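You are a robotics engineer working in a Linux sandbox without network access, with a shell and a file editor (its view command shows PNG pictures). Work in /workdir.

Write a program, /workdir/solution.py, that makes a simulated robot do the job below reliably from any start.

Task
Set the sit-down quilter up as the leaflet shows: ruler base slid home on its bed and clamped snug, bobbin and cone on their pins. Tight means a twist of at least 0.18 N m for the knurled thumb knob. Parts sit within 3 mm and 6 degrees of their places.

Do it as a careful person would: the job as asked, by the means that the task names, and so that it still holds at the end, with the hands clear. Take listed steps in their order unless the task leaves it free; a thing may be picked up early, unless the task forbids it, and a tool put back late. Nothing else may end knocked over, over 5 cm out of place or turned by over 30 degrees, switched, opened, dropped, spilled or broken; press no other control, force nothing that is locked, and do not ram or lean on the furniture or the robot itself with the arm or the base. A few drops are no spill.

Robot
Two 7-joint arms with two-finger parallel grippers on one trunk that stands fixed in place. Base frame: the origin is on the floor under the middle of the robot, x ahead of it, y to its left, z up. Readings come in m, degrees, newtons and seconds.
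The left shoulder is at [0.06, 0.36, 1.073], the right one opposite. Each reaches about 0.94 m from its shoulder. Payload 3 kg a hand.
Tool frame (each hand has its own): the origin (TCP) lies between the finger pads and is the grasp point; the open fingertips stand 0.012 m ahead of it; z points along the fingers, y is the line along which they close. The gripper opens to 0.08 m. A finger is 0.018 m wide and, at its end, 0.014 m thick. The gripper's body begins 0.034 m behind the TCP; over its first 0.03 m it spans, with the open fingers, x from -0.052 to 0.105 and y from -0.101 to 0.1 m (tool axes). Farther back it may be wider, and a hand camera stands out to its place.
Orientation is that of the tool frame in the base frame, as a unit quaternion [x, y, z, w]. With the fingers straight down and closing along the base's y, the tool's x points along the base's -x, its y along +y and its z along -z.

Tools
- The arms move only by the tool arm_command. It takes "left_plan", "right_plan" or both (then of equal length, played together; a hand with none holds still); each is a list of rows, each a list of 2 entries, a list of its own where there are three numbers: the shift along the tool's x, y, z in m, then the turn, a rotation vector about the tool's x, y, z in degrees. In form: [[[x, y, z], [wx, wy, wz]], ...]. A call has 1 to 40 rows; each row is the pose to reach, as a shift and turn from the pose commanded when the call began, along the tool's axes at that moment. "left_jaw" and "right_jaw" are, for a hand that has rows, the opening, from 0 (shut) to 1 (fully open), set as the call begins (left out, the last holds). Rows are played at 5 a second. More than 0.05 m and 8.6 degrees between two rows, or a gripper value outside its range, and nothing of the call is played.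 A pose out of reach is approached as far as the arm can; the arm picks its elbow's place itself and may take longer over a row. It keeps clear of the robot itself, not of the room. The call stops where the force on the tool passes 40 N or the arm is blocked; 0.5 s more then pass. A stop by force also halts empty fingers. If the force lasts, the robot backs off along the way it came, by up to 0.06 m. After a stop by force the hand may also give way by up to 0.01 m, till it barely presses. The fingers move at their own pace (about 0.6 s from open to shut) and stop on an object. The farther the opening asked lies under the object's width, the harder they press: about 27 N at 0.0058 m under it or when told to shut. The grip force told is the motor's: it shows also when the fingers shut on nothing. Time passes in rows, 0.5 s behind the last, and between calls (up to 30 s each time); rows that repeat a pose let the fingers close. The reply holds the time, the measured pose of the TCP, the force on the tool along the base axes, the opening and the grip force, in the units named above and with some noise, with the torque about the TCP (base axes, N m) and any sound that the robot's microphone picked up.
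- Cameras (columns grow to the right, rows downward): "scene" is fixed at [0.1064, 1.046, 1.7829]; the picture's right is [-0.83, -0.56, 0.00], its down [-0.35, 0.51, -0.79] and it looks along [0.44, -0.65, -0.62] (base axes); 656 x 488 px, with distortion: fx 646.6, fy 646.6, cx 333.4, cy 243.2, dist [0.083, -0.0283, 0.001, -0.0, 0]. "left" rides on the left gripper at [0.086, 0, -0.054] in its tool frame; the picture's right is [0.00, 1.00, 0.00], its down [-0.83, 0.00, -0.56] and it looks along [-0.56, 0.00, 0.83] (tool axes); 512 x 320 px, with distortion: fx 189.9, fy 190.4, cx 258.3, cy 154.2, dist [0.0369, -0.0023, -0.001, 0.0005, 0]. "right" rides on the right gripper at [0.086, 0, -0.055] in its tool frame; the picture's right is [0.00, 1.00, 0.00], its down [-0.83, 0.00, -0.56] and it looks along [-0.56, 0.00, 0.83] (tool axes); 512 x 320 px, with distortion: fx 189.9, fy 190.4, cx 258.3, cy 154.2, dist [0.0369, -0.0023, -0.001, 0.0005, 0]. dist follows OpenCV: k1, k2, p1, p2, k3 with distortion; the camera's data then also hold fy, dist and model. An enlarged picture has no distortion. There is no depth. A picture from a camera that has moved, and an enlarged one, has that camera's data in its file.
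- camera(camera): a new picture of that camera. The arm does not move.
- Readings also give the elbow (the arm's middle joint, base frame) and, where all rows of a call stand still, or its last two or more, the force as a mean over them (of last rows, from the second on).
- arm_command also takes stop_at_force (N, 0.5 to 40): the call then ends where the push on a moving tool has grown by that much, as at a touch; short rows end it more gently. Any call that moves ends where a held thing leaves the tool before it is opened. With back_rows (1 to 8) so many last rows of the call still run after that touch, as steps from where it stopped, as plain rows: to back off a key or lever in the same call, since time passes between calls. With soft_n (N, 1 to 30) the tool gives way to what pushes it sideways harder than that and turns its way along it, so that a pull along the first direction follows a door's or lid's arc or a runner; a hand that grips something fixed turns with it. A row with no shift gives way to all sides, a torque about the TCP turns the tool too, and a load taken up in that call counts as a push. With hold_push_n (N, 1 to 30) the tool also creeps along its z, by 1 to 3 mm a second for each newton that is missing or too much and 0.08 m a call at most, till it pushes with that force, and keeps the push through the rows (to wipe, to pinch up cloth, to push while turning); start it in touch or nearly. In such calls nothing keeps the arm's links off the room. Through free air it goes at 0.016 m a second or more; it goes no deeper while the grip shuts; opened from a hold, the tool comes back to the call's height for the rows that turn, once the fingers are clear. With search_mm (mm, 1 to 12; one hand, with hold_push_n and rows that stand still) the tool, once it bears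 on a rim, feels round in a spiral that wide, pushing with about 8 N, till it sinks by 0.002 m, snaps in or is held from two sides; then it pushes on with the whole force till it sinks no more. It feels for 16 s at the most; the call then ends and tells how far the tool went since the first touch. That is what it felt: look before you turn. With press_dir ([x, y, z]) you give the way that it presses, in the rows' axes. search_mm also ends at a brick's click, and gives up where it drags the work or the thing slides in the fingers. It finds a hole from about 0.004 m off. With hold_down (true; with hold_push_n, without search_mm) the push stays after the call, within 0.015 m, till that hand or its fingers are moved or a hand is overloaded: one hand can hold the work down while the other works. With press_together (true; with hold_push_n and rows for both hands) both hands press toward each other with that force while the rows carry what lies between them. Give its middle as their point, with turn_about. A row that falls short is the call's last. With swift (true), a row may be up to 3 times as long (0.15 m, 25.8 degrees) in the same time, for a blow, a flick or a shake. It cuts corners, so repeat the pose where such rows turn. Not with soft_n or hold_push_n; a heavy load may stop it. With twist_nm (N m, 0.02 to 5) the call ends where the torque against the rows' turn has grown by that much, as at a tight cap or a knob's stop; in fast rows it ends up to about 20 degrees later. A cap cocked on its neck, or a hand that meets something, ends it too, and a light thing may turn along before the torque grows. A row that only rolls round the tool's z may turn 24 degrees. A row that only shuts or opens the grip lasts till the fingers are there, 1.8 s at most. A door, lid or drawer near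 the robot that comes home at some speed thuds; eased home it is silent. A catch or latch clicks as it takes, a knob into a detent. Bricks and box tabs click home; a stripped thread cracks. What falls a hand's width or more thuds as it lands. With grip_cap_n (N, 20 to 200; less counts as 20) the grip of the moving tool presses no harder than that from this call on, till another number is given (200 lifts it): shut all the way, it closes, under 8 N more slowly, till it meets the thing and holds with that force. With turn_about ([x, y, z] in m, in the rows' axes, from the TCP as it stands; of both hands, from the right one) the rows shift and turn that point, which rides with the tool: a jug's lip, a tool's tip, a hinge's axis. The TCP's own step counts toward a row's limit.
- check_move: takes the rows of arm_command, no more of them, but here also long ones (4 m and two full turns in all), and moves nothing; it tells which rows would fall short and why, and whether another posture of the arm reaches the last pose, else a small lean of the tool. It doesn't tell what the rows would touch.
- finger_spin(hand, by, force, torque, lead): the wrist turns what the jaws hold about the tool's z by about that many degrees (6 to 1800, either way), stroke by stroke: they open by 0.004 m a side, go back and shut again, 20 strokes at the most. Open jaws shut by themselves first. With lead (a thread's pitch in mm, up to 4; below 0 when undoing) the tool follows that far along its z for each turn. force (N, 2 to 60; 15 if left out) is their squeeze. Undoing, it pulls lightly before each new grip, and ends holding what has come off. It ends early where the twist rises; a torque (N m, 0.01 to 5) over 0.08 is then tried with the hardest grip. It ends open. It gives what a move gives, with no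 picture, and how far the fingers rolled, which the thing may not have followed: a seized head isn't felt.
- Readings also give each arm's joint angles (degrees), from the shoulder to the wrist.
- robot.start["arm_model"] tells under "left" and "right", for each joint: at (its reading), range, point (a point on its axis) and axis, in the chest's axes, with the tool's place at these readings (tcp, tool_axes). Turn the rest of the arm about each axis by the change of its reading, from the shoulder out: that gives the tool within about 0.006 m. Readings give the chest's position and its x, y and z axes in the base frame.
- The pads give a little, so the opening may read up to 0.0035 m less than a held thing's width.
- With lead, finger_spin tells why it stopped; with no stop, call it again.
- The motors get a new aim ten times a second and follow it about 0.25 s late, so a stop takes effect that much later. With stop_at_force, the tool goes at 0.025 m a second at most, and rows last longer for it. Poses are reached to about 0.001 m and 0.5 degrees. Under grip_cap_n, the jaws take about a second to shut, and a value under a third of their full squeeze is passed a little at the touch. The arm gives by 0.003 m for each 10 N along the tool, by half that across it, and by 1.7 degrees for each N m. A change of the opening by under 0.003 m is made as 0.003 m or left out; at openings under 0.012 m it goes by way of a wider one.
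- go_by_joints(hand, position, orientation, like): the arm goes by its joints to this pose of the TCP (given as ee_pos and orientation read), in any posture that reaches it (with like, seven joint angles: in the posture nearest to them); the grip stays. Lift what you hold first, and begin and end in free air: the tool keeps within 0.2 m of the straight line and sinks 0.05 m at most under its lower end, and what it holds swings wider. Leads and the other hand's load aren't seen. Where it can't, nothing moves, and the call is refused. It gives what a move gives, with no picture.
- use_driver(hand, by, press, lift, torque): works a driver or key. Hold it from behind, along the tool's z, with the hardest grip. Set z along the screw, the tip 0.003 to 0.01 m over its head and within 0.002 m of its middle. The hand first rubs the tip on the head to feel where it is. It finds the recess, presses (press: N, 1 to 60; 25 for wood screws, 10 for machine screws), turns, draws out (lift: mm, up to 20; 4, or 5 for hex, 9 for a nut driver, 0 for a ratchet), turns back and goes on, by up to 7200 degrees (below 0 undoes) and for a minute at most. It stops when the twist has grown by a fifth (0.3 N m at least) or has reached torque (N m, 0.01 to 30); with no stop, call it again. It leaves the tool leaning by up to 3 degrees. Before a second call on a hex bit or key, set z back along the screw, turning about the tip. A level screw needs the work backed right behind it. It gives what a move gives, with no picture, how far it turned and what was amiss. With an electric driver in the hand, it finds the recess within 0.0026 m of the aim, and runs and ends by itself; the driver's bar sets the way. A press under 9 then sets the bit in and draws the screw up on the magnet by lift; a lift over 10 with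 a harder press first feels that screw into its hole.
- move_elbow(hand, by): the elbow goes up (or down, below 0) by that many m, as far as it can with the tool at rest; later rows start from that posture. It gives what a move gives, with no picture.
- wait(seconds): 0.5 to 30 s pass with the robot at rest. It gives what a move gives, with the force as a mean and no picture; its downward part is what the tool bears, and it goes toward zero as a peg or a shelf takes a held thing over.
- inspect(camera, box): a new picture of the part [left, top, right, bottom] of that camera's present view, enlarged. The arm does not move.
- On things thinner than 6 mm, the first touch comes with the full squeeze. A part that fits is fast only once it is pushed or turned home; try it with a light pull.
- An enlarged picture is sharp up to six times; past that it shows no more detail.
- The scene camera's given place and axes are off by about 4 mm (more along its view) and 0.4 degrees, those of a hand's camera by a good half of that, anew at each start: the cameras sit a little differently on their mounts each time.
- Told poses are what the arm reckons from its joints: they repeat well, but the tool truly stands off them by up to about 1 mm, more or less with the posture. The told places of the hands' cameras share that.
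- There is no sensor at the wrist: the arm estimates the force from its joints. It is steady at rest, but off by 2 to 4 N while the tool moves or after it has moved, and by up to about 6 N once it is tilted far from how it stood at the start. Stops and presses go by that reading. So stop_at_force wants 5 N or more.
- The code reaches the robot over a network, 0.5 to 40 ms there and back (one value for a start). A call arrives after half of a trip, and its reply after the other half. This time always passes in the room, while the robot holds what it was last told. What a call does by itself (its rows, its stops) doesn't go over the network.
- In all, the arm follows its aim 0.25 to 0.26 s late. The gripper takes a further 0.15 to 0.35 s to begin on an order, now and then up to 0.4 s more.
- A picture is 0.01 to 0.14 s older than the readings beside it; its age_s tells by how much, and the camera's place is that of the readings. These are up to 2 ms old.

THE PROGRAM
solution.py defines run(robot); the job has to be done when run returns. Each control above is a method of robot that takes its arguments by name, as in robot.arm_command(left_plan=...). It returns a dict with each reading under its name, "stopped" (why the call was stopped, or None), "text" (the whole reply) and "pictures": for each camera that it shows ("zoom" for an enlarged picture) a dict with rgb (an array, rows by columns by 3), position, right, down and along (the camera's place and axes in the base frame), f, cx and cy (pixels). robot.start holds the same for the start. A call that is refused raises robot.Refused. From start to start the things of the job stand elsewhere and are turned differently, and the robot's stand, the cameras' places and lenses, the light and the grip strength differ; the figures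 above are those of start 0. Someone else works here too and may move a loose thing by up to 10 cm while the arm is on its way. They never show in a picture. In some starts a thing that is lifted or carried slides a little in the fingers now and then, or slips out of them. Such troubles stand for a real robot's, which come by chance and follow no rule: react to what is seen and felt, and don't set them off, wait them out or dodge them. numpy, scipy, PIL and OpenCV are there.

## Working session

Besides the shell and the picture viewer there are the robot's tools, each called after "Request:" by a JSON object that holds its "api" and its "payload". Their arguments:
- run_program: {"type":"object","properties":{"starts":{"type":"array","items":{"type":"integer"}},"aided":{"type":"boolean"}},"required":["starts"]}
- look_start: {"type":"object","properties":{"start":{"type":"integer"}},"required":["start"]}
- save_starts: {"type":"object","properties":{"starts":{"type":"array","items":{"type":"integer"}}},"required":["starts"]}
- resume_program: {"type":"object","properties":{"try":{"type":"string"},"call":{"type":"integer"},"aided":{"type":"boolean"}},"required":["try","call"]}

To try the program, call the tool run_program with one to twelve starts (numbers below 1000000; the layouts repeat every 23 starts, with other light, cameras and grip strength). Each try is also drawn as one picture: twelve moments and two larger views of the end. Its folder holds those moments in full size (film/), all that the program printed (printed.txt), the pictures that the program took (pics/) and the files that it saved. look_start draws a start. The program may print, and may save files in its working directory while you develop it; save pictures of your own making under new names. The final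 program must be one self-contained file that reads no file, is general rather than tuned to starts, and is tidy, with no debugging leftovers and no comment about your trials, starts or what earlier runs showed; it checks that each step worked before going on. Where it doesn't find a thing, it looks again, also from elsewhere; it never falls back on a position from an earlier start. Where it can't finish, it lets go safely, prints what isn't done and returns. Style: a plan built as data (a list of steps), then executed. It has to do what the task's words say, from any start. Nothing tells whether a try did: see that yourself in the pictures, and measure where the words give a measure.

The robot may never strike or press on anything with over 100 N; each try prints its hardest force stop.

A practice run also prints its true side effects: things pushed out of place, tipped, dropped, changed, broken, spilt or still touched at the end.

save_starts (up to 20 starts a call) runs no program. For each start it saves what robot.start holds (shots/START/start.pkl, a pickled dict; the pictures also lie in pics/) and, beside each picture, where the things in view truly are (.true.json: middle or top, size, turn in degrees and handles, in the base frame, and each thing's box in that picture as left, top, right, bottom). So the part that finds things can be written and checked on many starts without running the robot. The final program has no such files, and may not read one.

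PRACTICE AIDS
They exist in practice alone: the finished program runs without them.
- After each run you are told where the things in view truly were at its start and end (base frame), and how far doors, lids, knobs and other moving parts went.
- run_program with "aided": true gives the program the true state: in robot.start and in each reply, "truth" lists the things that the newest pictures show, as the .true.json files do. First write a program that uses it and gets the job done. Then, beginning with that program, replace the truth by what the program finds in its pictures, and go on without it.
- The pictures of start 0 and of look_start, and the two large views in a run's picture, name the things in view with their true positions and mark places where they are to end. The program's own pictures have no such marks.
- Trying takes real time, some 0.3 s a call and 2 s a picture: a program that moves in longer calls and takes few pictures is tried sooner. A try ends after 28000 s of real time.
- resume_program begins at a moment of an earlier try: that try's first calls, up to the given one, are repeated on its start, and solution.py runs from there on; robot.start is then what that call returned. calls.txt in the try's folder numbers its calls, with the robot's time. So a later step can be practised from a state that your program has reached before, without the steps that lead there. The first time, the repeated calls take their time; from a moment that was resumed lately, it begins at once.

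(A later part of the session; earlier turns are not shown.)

```bash
cd /workdir/dev; cat h_handle.py
```

```text
# ---------------------------------------------------------------- taking and setting down

class Grip:
    """Where the tool stands in a part's frame, how wide the part is there and how little the grip is liked."""

    def __init__(self, pose, width, cost=0.0):
        self.pose, self.width, self.cost = pose, width, cost
        self.opening = max(width + 0.011, 0.03)


def from_above(width, tips, tilt, at=(0, 0), yaw=0, cost=0.0):
    """A grip whose fingertips go down to the given height; a positive tilt raises the camera."""
    tool = turn(Z, yaw) @ DOWN @ turn(Y, tilt)
    anchor = apply(tool, (-0.006 * np.sin(np.radians(2 * tilt)), 0, 0.012))
    lowest = apply(tool, [(x, 0, 0.012) for x in (-0.009, 0.009)])[:, 2].min()
    return Grip(moved(tool, (at[0] - anchor[0], at[1] - anchor[1], tips - lowest)), width, cost + abs(tilt) / 200)


def across(width, height, tilt, short=0.003, cost=0.0):
    """A grip on a turned part at a height of its axis, with the TCP short of the axis."""
    return Grip(shift(z=height) @ DOWN @ turn(Y, tilt) @ shift(z=-short), width, cost)


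class Goal:
    """A pose for a part.

    lead is the way back from it to where its approach begins, near names the things that it is fitted to,
    and twist is how far it must be possible to turn it there about its axis.
    """

    def __init__(self, pose, lead=0.025 * Z, near=(), twist=0, cost=0.0):
        self.pose, self.lead, self.near, self.twist, self.cost = pose, lead, near, twist, cost

    def path(self, pose, grip):
        at = pose @ grip.pose
        twisted = [pose @ turn(Z, k * self.twist) @ grip.pose for k in (-1, 1, 0) if self.twist]
        return [moved(at, self.lead), at, *twisted, at @ shift(z=-0.04)]


TILTS = (0, 15, -15, 30, -28, 45, -45, 60)
CARRY_GRIPS = {
    BOBBIN: [from_above(0.025, 0.0012, tilt) for tilt in TILTS + (66,)],
    WASHER: [from_above(0.0218, 0.0008, tilt) for tilt in TILTS[:5]],
    KNOB: [from_above(0.015, KNOB_HEAD + 0.008, tilt) for tilt in TILTS] + [
        across(0.015, 0.037, 70, 0.002), across(0.028, 0.01, 90), across(0.028, 0.01, -90)],
    CONE: [from_above(0.0216, 0.0885, tilt) for tilt in TILTS] + [
        across(0.041, 0.06, tilt, cost=0.5) for tilt in (65, 90, -65, -90)],
    JAW: [from_above(0.052, 0.0012 - JAW_THICK, tilt, (0, y), yaw, abs(y) * 5)
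          for tilt in TILTS[:6] for yaw in (90, -90) for y in (0, -0.02, 0.02)]}
CARRY_GRIPS[JAW] += [Grip(side @ from_above(0.052, 0.001 - JAW_THICK, tilt, (0, 0.018), 90).pose, 0.052, 0.3)
                     for side in (np.eye(4), JAW_FLIP) for tilt in (45, 52)]
Move = collections.namedtuple("Move", "cost hand grip posture pick put")


def spins(part, pose):
    """The poses in which a part looks the same."""
    if not part.turned:
        return [pose]
    return [pose @ twin @ turn(Z, yaw) for twin in UPRIGHT + part.twins for yaw in range(0, 360, 15)]


def underside(part, pose):
    return min(block.at(pose).bottom for block in part.blocks)


class Handler(Bench):
    """Picks parts up, keeps track of how they sit in the fingers, and sets them down."""

    def roomy(self, paths, cost, *surroundings):
        """Those of the paths that leave the hand room, as (cost, path)."""
        rooms = self.room.hand_room([path[1] for path in paths], *surroundings)
        kept = np.flatnonzero(rooms > 0.003)
        if len(kept):
            rooms[kept] = self.room.hand_room([along(paths[i]) for i in kept], *surroundings).min(1)
        return [(cost + max(1 - room / 0.014, 0), path) for path, room in zip(paths, rooms) if room > 0.003]

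    def pick_paths(self, part, grip):
        """Ways in and out, along the fingers or from straight above."""
        found, floor = [], underside(part, self.poses[part])
        for upright in (0, 1):
            paths = []
            for pose in spins(part, self.poses[part]):
                at = pose @ grip.pose
                back = Z if upright else -at[:3, 2]
                paths.append([moved(at, 0.07 * back), at, moved(at, 0.015 * Z), moved(at, 0.015 * Z + 0.025 * back)])
            found += self.roomy(paths, 0.15 * upright, grip.opening, (part.name,), floor, ("risers",))
        return found

    def put_paths(self, part, grip, goals):
        found = []
        for goal in goals:
            paths = [goal.path(pose, grip) for pose in spins(part, goal.pose)]
            floor = underside(part, goal.pose) if goal.lead[2] > 0.01 else TABLE
            found += self.roomy(paths, goal.cost, grip.width + 0.012, (part.name,), floor, goal.near)
        return found

    def plan(self, part, grips, goals, hands=None):
        """The cheapest move that brings a part to one of the goals, or None."""
        queue, tolls, moves, tries = [], {}, [], 0
        for grip in grips:
            picks = self.pick_paths(part, grip)
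            puts = self.put_paths(part, grip, goals) if picks else []
            for (pick_cost, pick), (put_cost, put), hand in itertools.product(picks, puts, hands or self.hands):
                turning = np.arccos(np.clip((np.sum(pick[1][:3, :3] * put[1][:3, :3]) - 1) / 2, -1, 1))
                reach = sum(abs(path[1][1, 3] - hand.kin.shoulder[1, 3]) for path in (pick, put))
                cost = grip.cost + pick_cost + put_cost + turning / 5 + reach / 4
                queue.append((cost, len(queue), 0, hand, grip, pick, put))
        heapq.heapify(queue)
        while queue and tries < (6 if moves else 16):
            cost, number, checked, hand, grip, pick, put = heapq.heappop(queue)
            if moves and cost + 0.7 * apart(pick[1], put[1])[0] + 0.15 > moves[0].cost:
                break
            if checked < 2:
                path = (pick, put)[checked]
                if (hand, id(path)) not in tolls:
                    tolls[hand, id(path)] = 1 - hand.posture_for(path)[0]
                if tolls[hand, id(path)] < 0.8:
                    heapq.heappush(queue, (cost + tolls[hand, id(path)], number, checked + 1, hand, grip, pick, put))
                continue
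            tries += 1
            load = apply(inv(grip.pose), part.corners)
            for toll, way in self.room.ways(pick[-1], put[0], grip.width, load, (part.name,)):
                postures = hand.postures_along(way[1:], put, pick)
                if postures is not None:
                    moves = sorted(moves + [Move(cost + toll, hand, grip, postures[0], pick, put)], key=lambda m: m.cost)
                    break
        if moves: print("plan", part.name, moves[0].hand.side, round(moves[0].cost, 2), tries, np.round([moves[0].pick[1][:3, 2], moves[0].put[1][:3, 2]], 2).tolist())  # dev
        return moves[0] if moves else None

    def close_in(self, hand, part, grip, lead):
        """Approaches a part while watching it; tells whether it still lies where it was seen."""
        views = []
        for share_of_way in (1, 0.45):
            pose = self.poses[part]
            if views:
                hand.go(moved(pose @ grip.pose, share_of_way * lead), step=0.02)
            views.append(hand.look(part.centre(pose), 1.3 * part.radius + 0.012))
            pose, share = fit(part.features, pose, views, level(0.006, 0.001, 4), 0.006, self.hiders(part.name))
            certainty = evidence(part.features, pose, views[-1:], 0.0015, self.hiders(part.name))
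            print("  close", part.name, round(share, 2), round(certainty, 2), pose[:3, 3] - self.poses[part][:3, 3])  # dev
            if share < 0.35 or certainty < 0.35:
                return False
            upright = part.turned and abs(pose[2, 2]) > 0.9
            self.note(part, frame(self.poses[part][:3, :3], pose[:3, 3]) if upright else pose)
        return True

    def look_again(self, hand, part):
        self.forget(part)
        if not self.search(part, [hand.look(part.centre(self.poses[part]), part.radius + 0.11)], hand):
            self.find(part)

    def pick(self, hand, part, grip, path, posture):
        """Picks a part up; if it is not where it was seen, finds it again and says no."""
        self.note(part, path[1] @ inv(grip.pose))
        self.stand_by(hand.other)
        hand.travel(path, grip.opening, posture)
        if self.close_in(hand, part, grip, path[0][:3, 3] - path[1][:3, 3]) and self.grasp(hand, part, grip):
            miss = hand.aim[:3, 3] - path[1][:3, 3]
            hand.go(*[moved(pose, miss) for pose in path[2:]], step=0.008)
            self.check_hold(hand)
            return True
        hand.go(path[0], opening=grip.opening)
        self.look_again(hand, part)
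        return False

    def fetch(self, part, grips, goals, hands=None):
        """Brings a part to where its approach to a goal begins. Gives the hand and the goal's pose, or None."""
        for _ in range(4):
            move = self.plan(part, grips, goals, hands)
            if not move:
                return None
            _, hand, grip, posture, pick, put = move
            if self.pick(hand, part, grip, pick, posture):
                hand.carry(put)
                self.check_hold(hand)
                return hand, put[1] @ inv(grip.pose)
        raise Trouble(f"the {part.name} could not be gripped")

    def within_grasp(self, part):
        """Whether a hand can easily pick the part up where it lies."""
        return any(hand.posture_for(path)[0] > 0.25 + cost / 4 for grip in CARRY_GRIPS[part]
                   for cost, path in self.pick_paths(part, grip) for hand in self.hands)

    def drag_path(self, part):
        """A hand and a path on which its shut fingers draw a part along to where it can be picked up, or None."""
        pose = self.poses[part]
        top = shift(*part.centre(pose)[:2], max(block.at(pose).top for block in part.blocks))
        presses = [top @ from_above(0, 0, tilt, yaw=yaw).pose for tilt in (0, 25, 45, 58) for yaw in range(0, 360, 8)]
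        presses = [at for at, room in zip(presses, self.room.hand_room(presses, 0, (part.name,))) if room > 0.002]
        reached = [(hand, at) for hand in self.hands for at in presses if hand.posture_for([at])[0] > 0.1]
        for length, heading in itertools.product((0.04, 0.08, 0.12, 0.17), range(0, 360, 30)):
            way = length * (self.machine @ turn(Z, heading))[:3, 0]
            track = part.centre(pose) + np.linspace(0, 1, 20)[:, None, None] * way
            room = self.room.clearance(track, part.radius, (part.name, "table"), top[2, 3] - 0.008)
            if room.min() < min(room[0] - 0.001, 0.004) or track[-1, 0, 0] < self.room.table_front + 0.04:
                continue
            options = []
            for hand, at in reached:
                path = [at @ shift(z=-0.06), at, moved(at, way), moved(at, way) @ shift(z=-0.04)]
                room = self.room.hand_room(along(path), 0, (part.name,)).min()
                if room > 0.002 and len(options) < 12:
                    options.append((min(room / 0.014, hand.posture_for(path)[0]), hand, path))
            rating, hand, path = max(options, key=lambda option: option[0], default=(0, None, None))
            self.note(part, moved(pose, way))
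            helps = rating > 0.1 and self.within_grasp(part)
            self.note(part, pose)
            if helps:
                print("drag", part.name, hand.side, round(rating, 2), np.round(way, 2), np.round(path[1][:3, 2], 2))  # dev
                return hand, path
        return None

    def drag_out(self, part):
        """Draws a part out of a spot where no hand can close on it."""
        for _ in range(4):
            found = not self.within_grasp(part) and self.drag_path(part)
            if not found:
                return
            hand, (start, at, end, away) = found
            grip = Grip(inv(self.poses[part]) @ at, 0)
            self.stand_by(hand.other)
            hand.travel([start, at, end, away], 0)
            if self.close_in(hand, part, grip, start[:3, 3] - at[:3, 3]):
                hand.slide(moved(self.poses[part] @ grip.pose, -0.0025 * Z), step=0.003, stop_at_force=7)
                hand.slide(moved(hand.aim, end[:3, 3] - at[:3, 3]), step=0.005, stop_at_force=15)
                self.note(part, moved(self.poses[part], (hand.aim[:3, 3] - at[:3, 3]) * (1, 1, 0)))
                hand.go(moved(hand.aim, 0.005 * Z), step=0.005)
            hand.go(hand.aim @ shift(z=-0.035), opening=0.03)
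            self.look_again(hand, part)

    def grasp(self, hand, part, grip):
        goal = self.poses[part] @ grip.pose
        if hand.slide(goal, step=0.008, stop_at_force=12):
            return False
        hand.settle(goal)
        hand.fingers(0)
        if not -0.004 < hand.gap - grip.width < 0.0015:
            hand.fingers(grip.opening)
            return False
        seat = inv(hand.pose) @ self.poses[part]
        hand.part, hand.width, hand.trail = part, hand.gap, []
        hand.seat = moved(seat, Y * (inv(grip.pose)[1, 3] - seat[1, 3]))
        self.forget(part)
        return True

    def check_hold(self, hand):
        """Looks at how the part sits between the fingers and takes note of any slip."""
        part, pose = hand.part, hand.load
        if not hand.holding:
            raise Trouble(f"the {part.name} has left the fingers")
        if part is BASE:
            return
        view = hand.look(part.centre(pose), 1.3 * part.radius + 0.008)
        features, tool = part.features + part.marks, hand.pose
        kept, share = fit(features, pose, [view], vec(0.0002, 0.0002, 0.0002, 0.2, 0.2, 0.2), 0.001, about=tool)
        slid, slid_share = fit(features, pose, [view], vec(0.002, 0.0003, 0.002, 0.5, 4, 0.5), 0.005, about=tool)
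        print("  hold", part.name, *[f"{s:.2f} {np.round((apply(inv(tool), part.centre(p)) - part.centre(hand.seat)) * 1000, 1)} {np.round(rotation_to(hand.seat, inv(tool) @ p) @ hand.seat[:3, :3].T, 1)}" for s, p in ((share, kept), (slid_share, slid))])  # dev
        hand.seat = inv(tool) @ (slid if slid_share > share + 0.15 else kept)

    def sight(self, hand, features, pose, points, freedom, skip):
        """Refines the pose of something near a hand, from both sides and past what the hand holds."""
        start, views, points = hand.aim, [], apply(pose, points)
        hiders = self.hiders(*skip)
        for side in (-1, 1):
            for aside, back in ((0.05, 0.015), (0.035, 0.03), (0.03, 0.06), (0.03, 0.09), (0.02, 0.12)):
                station = start @ shift(0, side * aside, -back)
                load = [block.at(station @ hand.seat) for block in hand.part.blocks]
                eye = apply(station, hand.mount[:3, 3])
                if not any(block.hides(eye, points).any() for block in load + hiders) and hand.just_ahead([station], 0.15, 0.015):
                    hand.go(station, step=0.02)
                    views.append(hand.look(points.mean(0), 0.02 + norm(points[0] - points[-1]) / 2))
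                    views[-1].hiders += load
                    hand.go(start, step=0.02)
                    break
        seen, share = fit(features, pose, views, freedom, 0.004, hiders, frame(pose[:3, :3], points[0]))
        print("  sight", len(views), round(share, 2), np.round((apply(seen @ inv(pose), points[0]) - points[0]) * 1000, 1), np.round(rotation_to(pose, seen), 2))  # dev
        return seen if share > 0.35 else pose

    def release(self, hand, back=0.04):
        """Opens the fingers, draws the hand back and notes where the part was left."""
        part, pose = hand.part, hand.load
        hand.fingers(hand.width + 0.012)
        hand.part = None
        self.note(part, pose)
        hand.go(hand.aim @ shift(z=-back), step=0.012)

    def put_down(self, hand, pose):
        """Lowers the held part on to its support and lets it go."""
        goal = pose @ inv(hand.seat)
        hand.go(moved(goal, 0.008 * Z), step=0.012)
        hand.slide(moved(goal, -0.0006 * Z), step=0.002, stop_at_force=8)
        self.release(hand)

    def confirm(self, hand, part, pose, tolerance):
        """Checks that a part which was let go is seen at a pose, from where the hand stands or from the front."""
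        point, hiders = part.centre(pose), self.hiders(part.name)
        eyes = [point + self.machine[:3, :3] @ (-0.13, y, z) for z in (0.1, 0.16) for y in (0, 0.06, -0.06)]
        for again in (False, True):
            if not again or self.face(hand, point, eyes):
                view = hand.look(point, 1.3 * part.radius + 0.012)
                seen, share = fit(part.features, pose, [view], level(0.002, 0.001, 4, 4), 0.005, hiders)
                certainty = evidence(part.features, seen, [view], 0.0015, hiders)
                print("  confirm", part.name, round(share, 2), round(certainty, 2), np.round((part.centre(seen) - point) * 1000, 1), np.round(rotation_to(pose, seen), 1))  # dev
                if min(share, certainty) > 0.3 and norm(part.centre(seen) - point) < tolerance:
                    return seen
        self.forget(part)
        raise Trouble(f"the {part.name} is not seen in its place")

    def recover(self):
        """Empties the hands after a mishap: what they still hold goes back the way it came."""
        for hand in self.hands:
            if hand.holding:
                hand.hop_along(hand.trail[::-1])
                self.put_down(hand, self.poses[hand.part])
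            elif hand.part:
                self.poses[hand.part] = shift(*hand.part.centre(hand.load)[:2], TABLE) @ hand.part.stances[0][0]
                hand.part = None
            back = hand.aim @ shift(z=-0.04)
            here, there = self.room.hand_room([hand.aim, back], hand.gap)
            if here < min(there, 0.01):
                hand.slide(back, step=0.01, stop_at_force=15)
```

```bash
cd /workdir/dev; cat i_base.py j_clamp.py
```

```text
# ---------------------------------------------------------------- the ruler base

ROD_GRIPS = [Grip(aimed((0.005, -0.0476, STUD[2]), Z, side * X), 0.027) for side in (-1, 1)]
EDGE_GRIP = Grip(shift(-0.057, -0.028, PLATE / 2) @ turn(Z, 10) @ aimed((0, 0, 0), X, -Y), PLATE)
# How far off the bed's end the base is: before it goes on, where the hand lets go of it, and at home.
OFF_BED, HALF_ON, HOME = 0.155, 0.01, -0.0346


class BaseFitter(Handler):
    """Turns the ruler base over and slides it on to the bed."""

    def on_bed(self, y, x=0.0, z=0.0):
        return self.machine @ shift(x, y, BED_TOP + z)

    def edge_path(self, base):
        at = base @ EDGE_GRIP.pose
        return [at @ shift(z=-0.05), at, moved(at, 0.05 * Z)]

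    def flip_postures(self, base):
        """Postures that lift the base and roll it over while it hangs, so that its weight cannot twist it."""
        path = self.edge_path(base)
        start, end = (self.on_bed(y, 0, 0.003) @ EDGE_GRIP.pose for y in (OFF_BED, HALF_ON))
        hanging = self.machine @ on_plane(-0.08, 0.24, 0.22, 70) @ aimed((0, 0, 0), X, Y) @ turn(X, 72)
        halfway = self.machine @ on_plane(-0.08, 0.19, BED_TOP + 0.006, 45) @ frame(EDGE_GRIP.pose[:3, :3])
        stations = [path[-1], hanging, hanging @ turn(Z, 90), hanging @ turn(Z, 180), halfway, start]
        way = [pose for a, b in zip(stations, stations[1:]) for pose in between(a, b, 0.05, 18)]
        return self.left.postures_along(way, [start, end], path)

    def bring_to_edge(self):
        """Lays the upturned base over the table's edge, where its plate can be gripped."""
        places = [self.machine @ on_plane(self.table_front - 0.021, y, PLATE, yaw) @ turn(X, 180)
                  @ shift(*-EDGE_GRIP.pose[:2, 3]) for y in (0.22, 0.25, 0.28) for yaw in (55, 50, 60, 45, 70)]
        if any(np.less(apart(place, self.poses[BASE]), (0.008, 6)).all() for place in places):
            return
        for place in places:
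            room = self.room.clearance(apply(place, BASE.corners), 0, (BASE.name, "table"))
            if room > 0.01 and self.flip_postures(place) is not None:
                fetched = self.fetch(BASE, ROD_GRIPS, [Goal(place)], [self.left])
                if fetched:
                    self.put_down(*fetched)
                    self.left.go(moved(self.left.aim, 0.11 * Z))
                    return self.look_again(self.left, BASE)
        raise Trouble("the ruler base cannot be brought to the table's edge")

    def turn_over(self):
        """Takes the base by its edge and brings it, right side up, before the bed's free end."""
        hand, path = self.left, self.edge_path(self.poses[BASE])
        postures = self.flip_postures(self.poses[BASE])
        if postures is None:
            raise Trouble("the left arm cannot turn the ruler base over")
        hand.travel(path, EDGE_GRIP.opening, postures[0])
        if not self.grasp(hand, BASE, EDGE_GRIP):
            hand.go(path[0])
            self.forget(BASE)
            raise Trouble("the ruler base's edge could not be gripped")
        hand.go(path[2], step=0.008)
        hand.hop_along(postures[2:])
        self.check_hold(hand)

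    def sight_plate(self, base, freedom):
        """Looks down on the bed and gives the base's pose. While the bed is bare, renews the machine's pose too."""
        hand, middle = self.right, apply(self.machine, (0, 0, BED_TOP))
        eyes = apply(self.machine, [(-0.13, -0.06, 0.4), (-0.17, -0.1, 0.4), (-0.2, -0.14, 0.38), (-0.2, -0.06, 0.3)])
        if not self.face(hand, middle, eyes):
            raise Trouble("the right hand cannot look at the bed")
        views = [hand.look(apply(base, BASE.middle), 0.14), hand.look(middle, 0.07)]
        hiders = [block.at(self.left.pose) for block in self.left.finger_blocks() + [CAMERA]] + self.hiders(BASE.name)
        if self.left.holding:
            machine, share = fit([NEEDLE_PLATE], self.machine, views, level(0.004), 0.005)
            print("  needle", round(share, 2), self.on_machine(machine)[:3, 3] * 1000)  # dev
            if share > 0.5:
                self.place_machine(machine)
        seen, share = fit([PLATE_TOP], base, views, freedom, 0.008, hiders, shift(*apply(base, EDGE_GRIP.pose[:3, 3])))
        print("  plate", round(share, 2), apply(inv(base), seen[:3, 3]) * 1000, rotation_to(base, seen), self.on_machine(seen)[:3, 3] * 1000)  # dev
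        if share < 0.4:
            raise Trouble("the ruler base is not seen at the bed")
        return seen

    def slide_on(self):
        """Slides the held base along the bed until it rests there."""
        hand = self.left
        for x, z in ((0.0005, 0.0012), (0.0015, 0.002), (0.0015, 0), (-0.0005, 0.003)):
            seen = self.sight_plate(hand.load, level(0.006, 0.0005, 4, 0.3))
            if not np.less(apart(seen, hand.load), (0.0015, 0.8)).all():
                hand.seat = inv(hand.pose) @ seen
            start, *way = (pose @ inv(hand.seat) for pose in (
                self.on_bed(OFF_BED, x, z + 0.002), self.on_bed(0.128, x, z + 0.002), self.on_bed(0.118, x, z),
                self.on_bed(HALF_ON, x, z), self.on_bed(HALF_ON)))
            hand.go(start, step=0.01)
            hand.settle(start)
            if not hand.slide(*way, step=0.005, stop_at_force=12) or self.on_machine(hand.load)[1, 3] < HALF_ON + 0.02:
                return self.let_go_of_plate()
            hand.go(moved(hand.aim, (start[1, 3] - hand.aim[1, 3]) * Y), start, step=0.008)
        raise Trouble("the ruler base does not go on to the bed")

    def let_go_of_plate(self):
        hand, pose = self.left, self.left.load
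        hand.fingers(0.024)
        hand.part = None
        self.note(BASE, pose)
        hand.go(moved(hand.aim, self.machine[:3, :3] @ (-0.05, 0.005, 0)), step=0.012)

    def put_base_on(self):
        self.locate(BASE)
        self.bring_to_edge()
        self.turn_over()
        self.slide_on()
        self.stand_by(self.right)

    def push_home(self):
        """Pushes the base along the bed by its shut end until its slot meets the needle plate."""
        def pusher(y, z=0.0):
            return self.on_bed(y + SHUT_END + 0.009, 0, z) @ turn(Y, -tilt) @ aimed((0, 0, 0.005), -Z, Y)

        hand, begin = self.left, self.on_machine(self.poses[BASE])[1, 3] + 0.015
        for tilt in (0, 20, 35, 50):
            path = [pusher(begin, 0.04), pusher(begin), pusher(HOME), pusher(HOME + 0.01), pusher(HOME + 0.01, 0.05)]
            if hand.posture_for(path)[0] > 0.5:
                break
        self.stand_by(self.right)
        hand.travel(path, 0)
        hand.go(path[1])
        hand.slide(pusher(HOME + 0.004), step=0.005, stop_at_force=12)
        hand.slide(pusher(HOME - 0.004), step=0.001, stop_at_force=7)
        reached = max(self.on_machine(hand.pose)[1, 3] - SHUT_END - 0.009, HOME)
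        hand.go(pusher(reached + 0.01), pusher(reached + 0.01, 0.05))
        self.note(BASE, self.on_bed(reached))
        self.stand_by(hand)
        self.check_home()

    def check_home(self):
        seen = self.sight_plate(self.poses[BASE], level(0.004, 0, 1))
        self.note(BASE, seen)
        if norm(apply(inv(self.on_bed(HOME)), seen[:3, 3])) > 0.002:
            raise Trouble("the ruler base is not home")


# ---------------------------------------------------------------- the clamp

class Fitting:
    """How a part goes on to the stud.

    entry is its pose as it meets the stud's tip, in the base's axes. It is pushed on to the given depth,
    and is well on from the depth called enough. It may be twisted so far either way to ease it.
    """

    def __init__(self, entry, grips, depth, enough, twist):
        self.entry, self.grips, self.depth, self.enough, self.twist = entry, grips, depth, enough, twist


THREAD_START, THREAD_END, THREAD_PITCH = 0.018, 0.0254, 0.00125
FITTINGS = {
    JAW: Fitting(aimed((-JAW_THICK, 0.002, 0.025), -X, -Y),
                 [from_above(0.052, 0.002 - JAW_THICK, tilt, (0, y), -90, 10 * abs(y + 0.01) + tilt / 150)
                  for tilt in (-10, -20, -28) for y in (-0.01, 0, -0.02)], 0.039, 0.032, 0),
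    WASHER: Fitting(aimed((0, 0, 0), -X, Z),
                    [from_above(0.0218, 0.0008, tilt, cost=tilt / 150) for tilt in (-10, -20, -28)], 0.0135, 0.011, 8),
    KNOB: Fitting(aimed((-KNOB_LENGTH, 0, 0), X, -Z),
                  [Grip(shift(0.004) @ across(0.028, 0.01, tilt, 0).pose, 0.028, cost)
                   for tilt, cost in ((133, 0), (125, 0.1))], THREAD_START, 0.015, 18)}
# A thumb knob that holds this twist (N m) in so many strokes running is tight; the pads slip soon after.
TWIST, TIGHT_STROKES, MOST_STROKES = 0.3, 5, 140


class ClampFitter(BaseFitter):
    """Puts jaw, washer and knob on the ruler base's stud and tightens the knob."""

    def on_stud(self, part, base, depth):
        return base @ shift(*STUD) @ shift(depth) @ FITTINGS[part].entry

    def stud_goal(self, part):
        fitting, base = FITTINGS[part], self.on_bed(HOME)
        return Goal(self.on_stud(part, base, fitting.depth - 0.004), -(fitting.depth + 0.014) * base[:3, 0],
                    (BASE.name, "machine"), fitting.twist)

    def push_on(self, hand, pose):
        """Pushes the held part on to the stud; where it misses, tries a little higher and lower."""
        part, start = hand.part, hand.aim
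        spin = frame((inv(self.stud_goal(part).pose) @ pose)[:3, :3])
        for height in (0.0004, 0.002, -0.0014, 0.0036, -0.003):
            base = self.sight(hand, ROD_ENDS, self.poses[BASE], [STUD, GUIDE], level(0.003, 0.001, 0.3), (BASE.name,))
            self.note(BASE, base)
            self.check_hold(hand)

            def tool(depth, rise=0.0, twist=0.0):
                seat = self.on_stud(part, moved(base, (height + rise) * Z), depth) @ turn(Z, twist) @ spin
                return seat @ inv(hand.seat)

            depth = self.feel_along(hand, tool, FITTINGS[part])
            if depth >= FITTINGS[part].enough:
                hand.go(tool(depth - 0.0005, -0.0012))
                self.release(hand)
                if part is not JAW: roll_of(self, hand, part.name)  # dev
                return self.confirm(hand, part, self.on_stud(part, base, depth), 0.006)
            hand.go(tool(-0.008), start, step=0.003)
        raise Trouble(f"the {part.name} does not go on to the stud")

    def feel_along(self, hand, tool, fitting):
        """Advances step by step, easing the part where it catches; tells how deep it went freely.

        The loose base tips under a light push, so a catch shows only as a small, steady force.
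        """
        def push_at(depth):
            stopped = hand.slide(tool(depth, rise), step=0.001, stop_at_force=8)
            if not hand.holding:
                raise Trouble(f"the {hand.part.name} has left the fingers")
            return np.inf if stopped else -hand.read("mean force") @ self.machine[:3, 0]

        hand.go(tool(-0.008), step=0.008)
        hand.settle(tool(-0.008))
        rise, catches, free_depth = 0.0, 0, 0.0
        unloaded = min(np.median([push_at(depth) for depth in (-0.005, -0.003, -0.001)]), 5)
        for depth in np.linspace(0.0015, fitting.depth, int(fitting.depth / 0.0022) + 2):
            push = push_at(depth) - unloaded
            print("   feel", round(depth * 1000, 1), round(push, 1), np.round(hand.read("mean force"), 1))  # dev
            if push < 3.5:
                free_depth = depth
            elif depth >= fitting.enough + 0.002 or catches == 2 + int(depth / 0.009):
                return free_depth
            else:
                rise, catches = 0.0007, catches + 1
                hand.slide(*[tool(depth, rise, k * fitting.twist) for k in (-1, 1, 0)], degrees=5)
        return free_depth

    def strokes(self):
        """The hand, and its pose for a depth and a twist, that turn the knob farthest in one stroke."""
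        base = self.poses[BASE] @ shift(0, min(HOME + 0.001 - self.on_machine(self.poses[BASE])[1, 3], 0) - 0.0003)
        knob = self.on_stud(KNOB, base, THREAD_END)
        hands = sorted(self.hands, key=lambda hand: norm(hand.pose[:3, 3] - knob[:3, 3]))
        for hand, twist, grip in itertools.product(hands, (25, 18, 10), FITTINGS[KNOB].grips):
            goal = Goal(knob, -0.008 * base[:3, 0], (BASE.name,), twist)
            paths = sorted(self.put_paths(KNOB, grip, [goal]), key=lambda option: apart(hand.pose, option[1][1])[1])
            for _, path in paths:
                if hand.posture_for(path[-1:] + path)[0] > 0.15:
                    return hand, grip, twist, path
        raise Trouble("no hand can turn the knob")

    def tighten(self):
        """Screws the knob on stroke by stroke until it is finger tight."""
        hand, grip, twist, path = self.strokes()
        knob, opening = path[1] @ inv(grip.pose), grip.width + 0.008

        def stroke(first, last, depth, gain):
            return [knob @ shift(z=depth + k * gain - THREAD_END) @ turn(Z, first + k * (last - first)) @ grip.pose
                    for k in np.linspace(0, 1, int(abs(last - first) / 6) + 2)]

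        self.stand_by(hand.other)
        hand.travel(path[-1:] + path, grip.opening)
        hand.go(*stroke(0, -twist, THREAD_START, 0), step=0.008, stop_at_force=15)
        depth, held = THREAD_START, 0
        for count in range(MOST_STROKES):
            hand.aim = moved(hand.aim, 0.3 * (hand.pose[:3, 3] - hand.aim[:3, 3]))
            forth = stroke(-twist, twist, depth, 0.0006)
            hand.send(forth[:1] * 6, 0)
            if abs(hand.gap - grip.width) > 0.004:
                break
            felt = hand.send(forth[1:], twist_nm=TWIST)
            held = held + 1 if felt else 0
            print("   stroke", count, held, round(depth * 1000, 1), hand.read("force"), hand.read("wrist_torque"), hand.read("grasp_force"))  # dev
            if felt:
                hand.slide(forth[-1], degrees=5)
            if held == TIGHT_STROKES:
                break
            depth = min(depth + THREAD_PITCH * twist / 180, THREAD_END)
            hand.send([hand.aim] * 6 + stroke(twist, -twist, depth, 0), opening)
        hand.fingers(opening)
        hand.go(path[1], path[-1], step=0.012)
        self.note(KNOB, knob)
        roll_of(self, hand, "tight")  # dev
        if held < TIGHT_STROKES:
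            raise Trouble("the knob does not come tight")
        self.confirm(hand, KNOB, knob, 0.0025)
```

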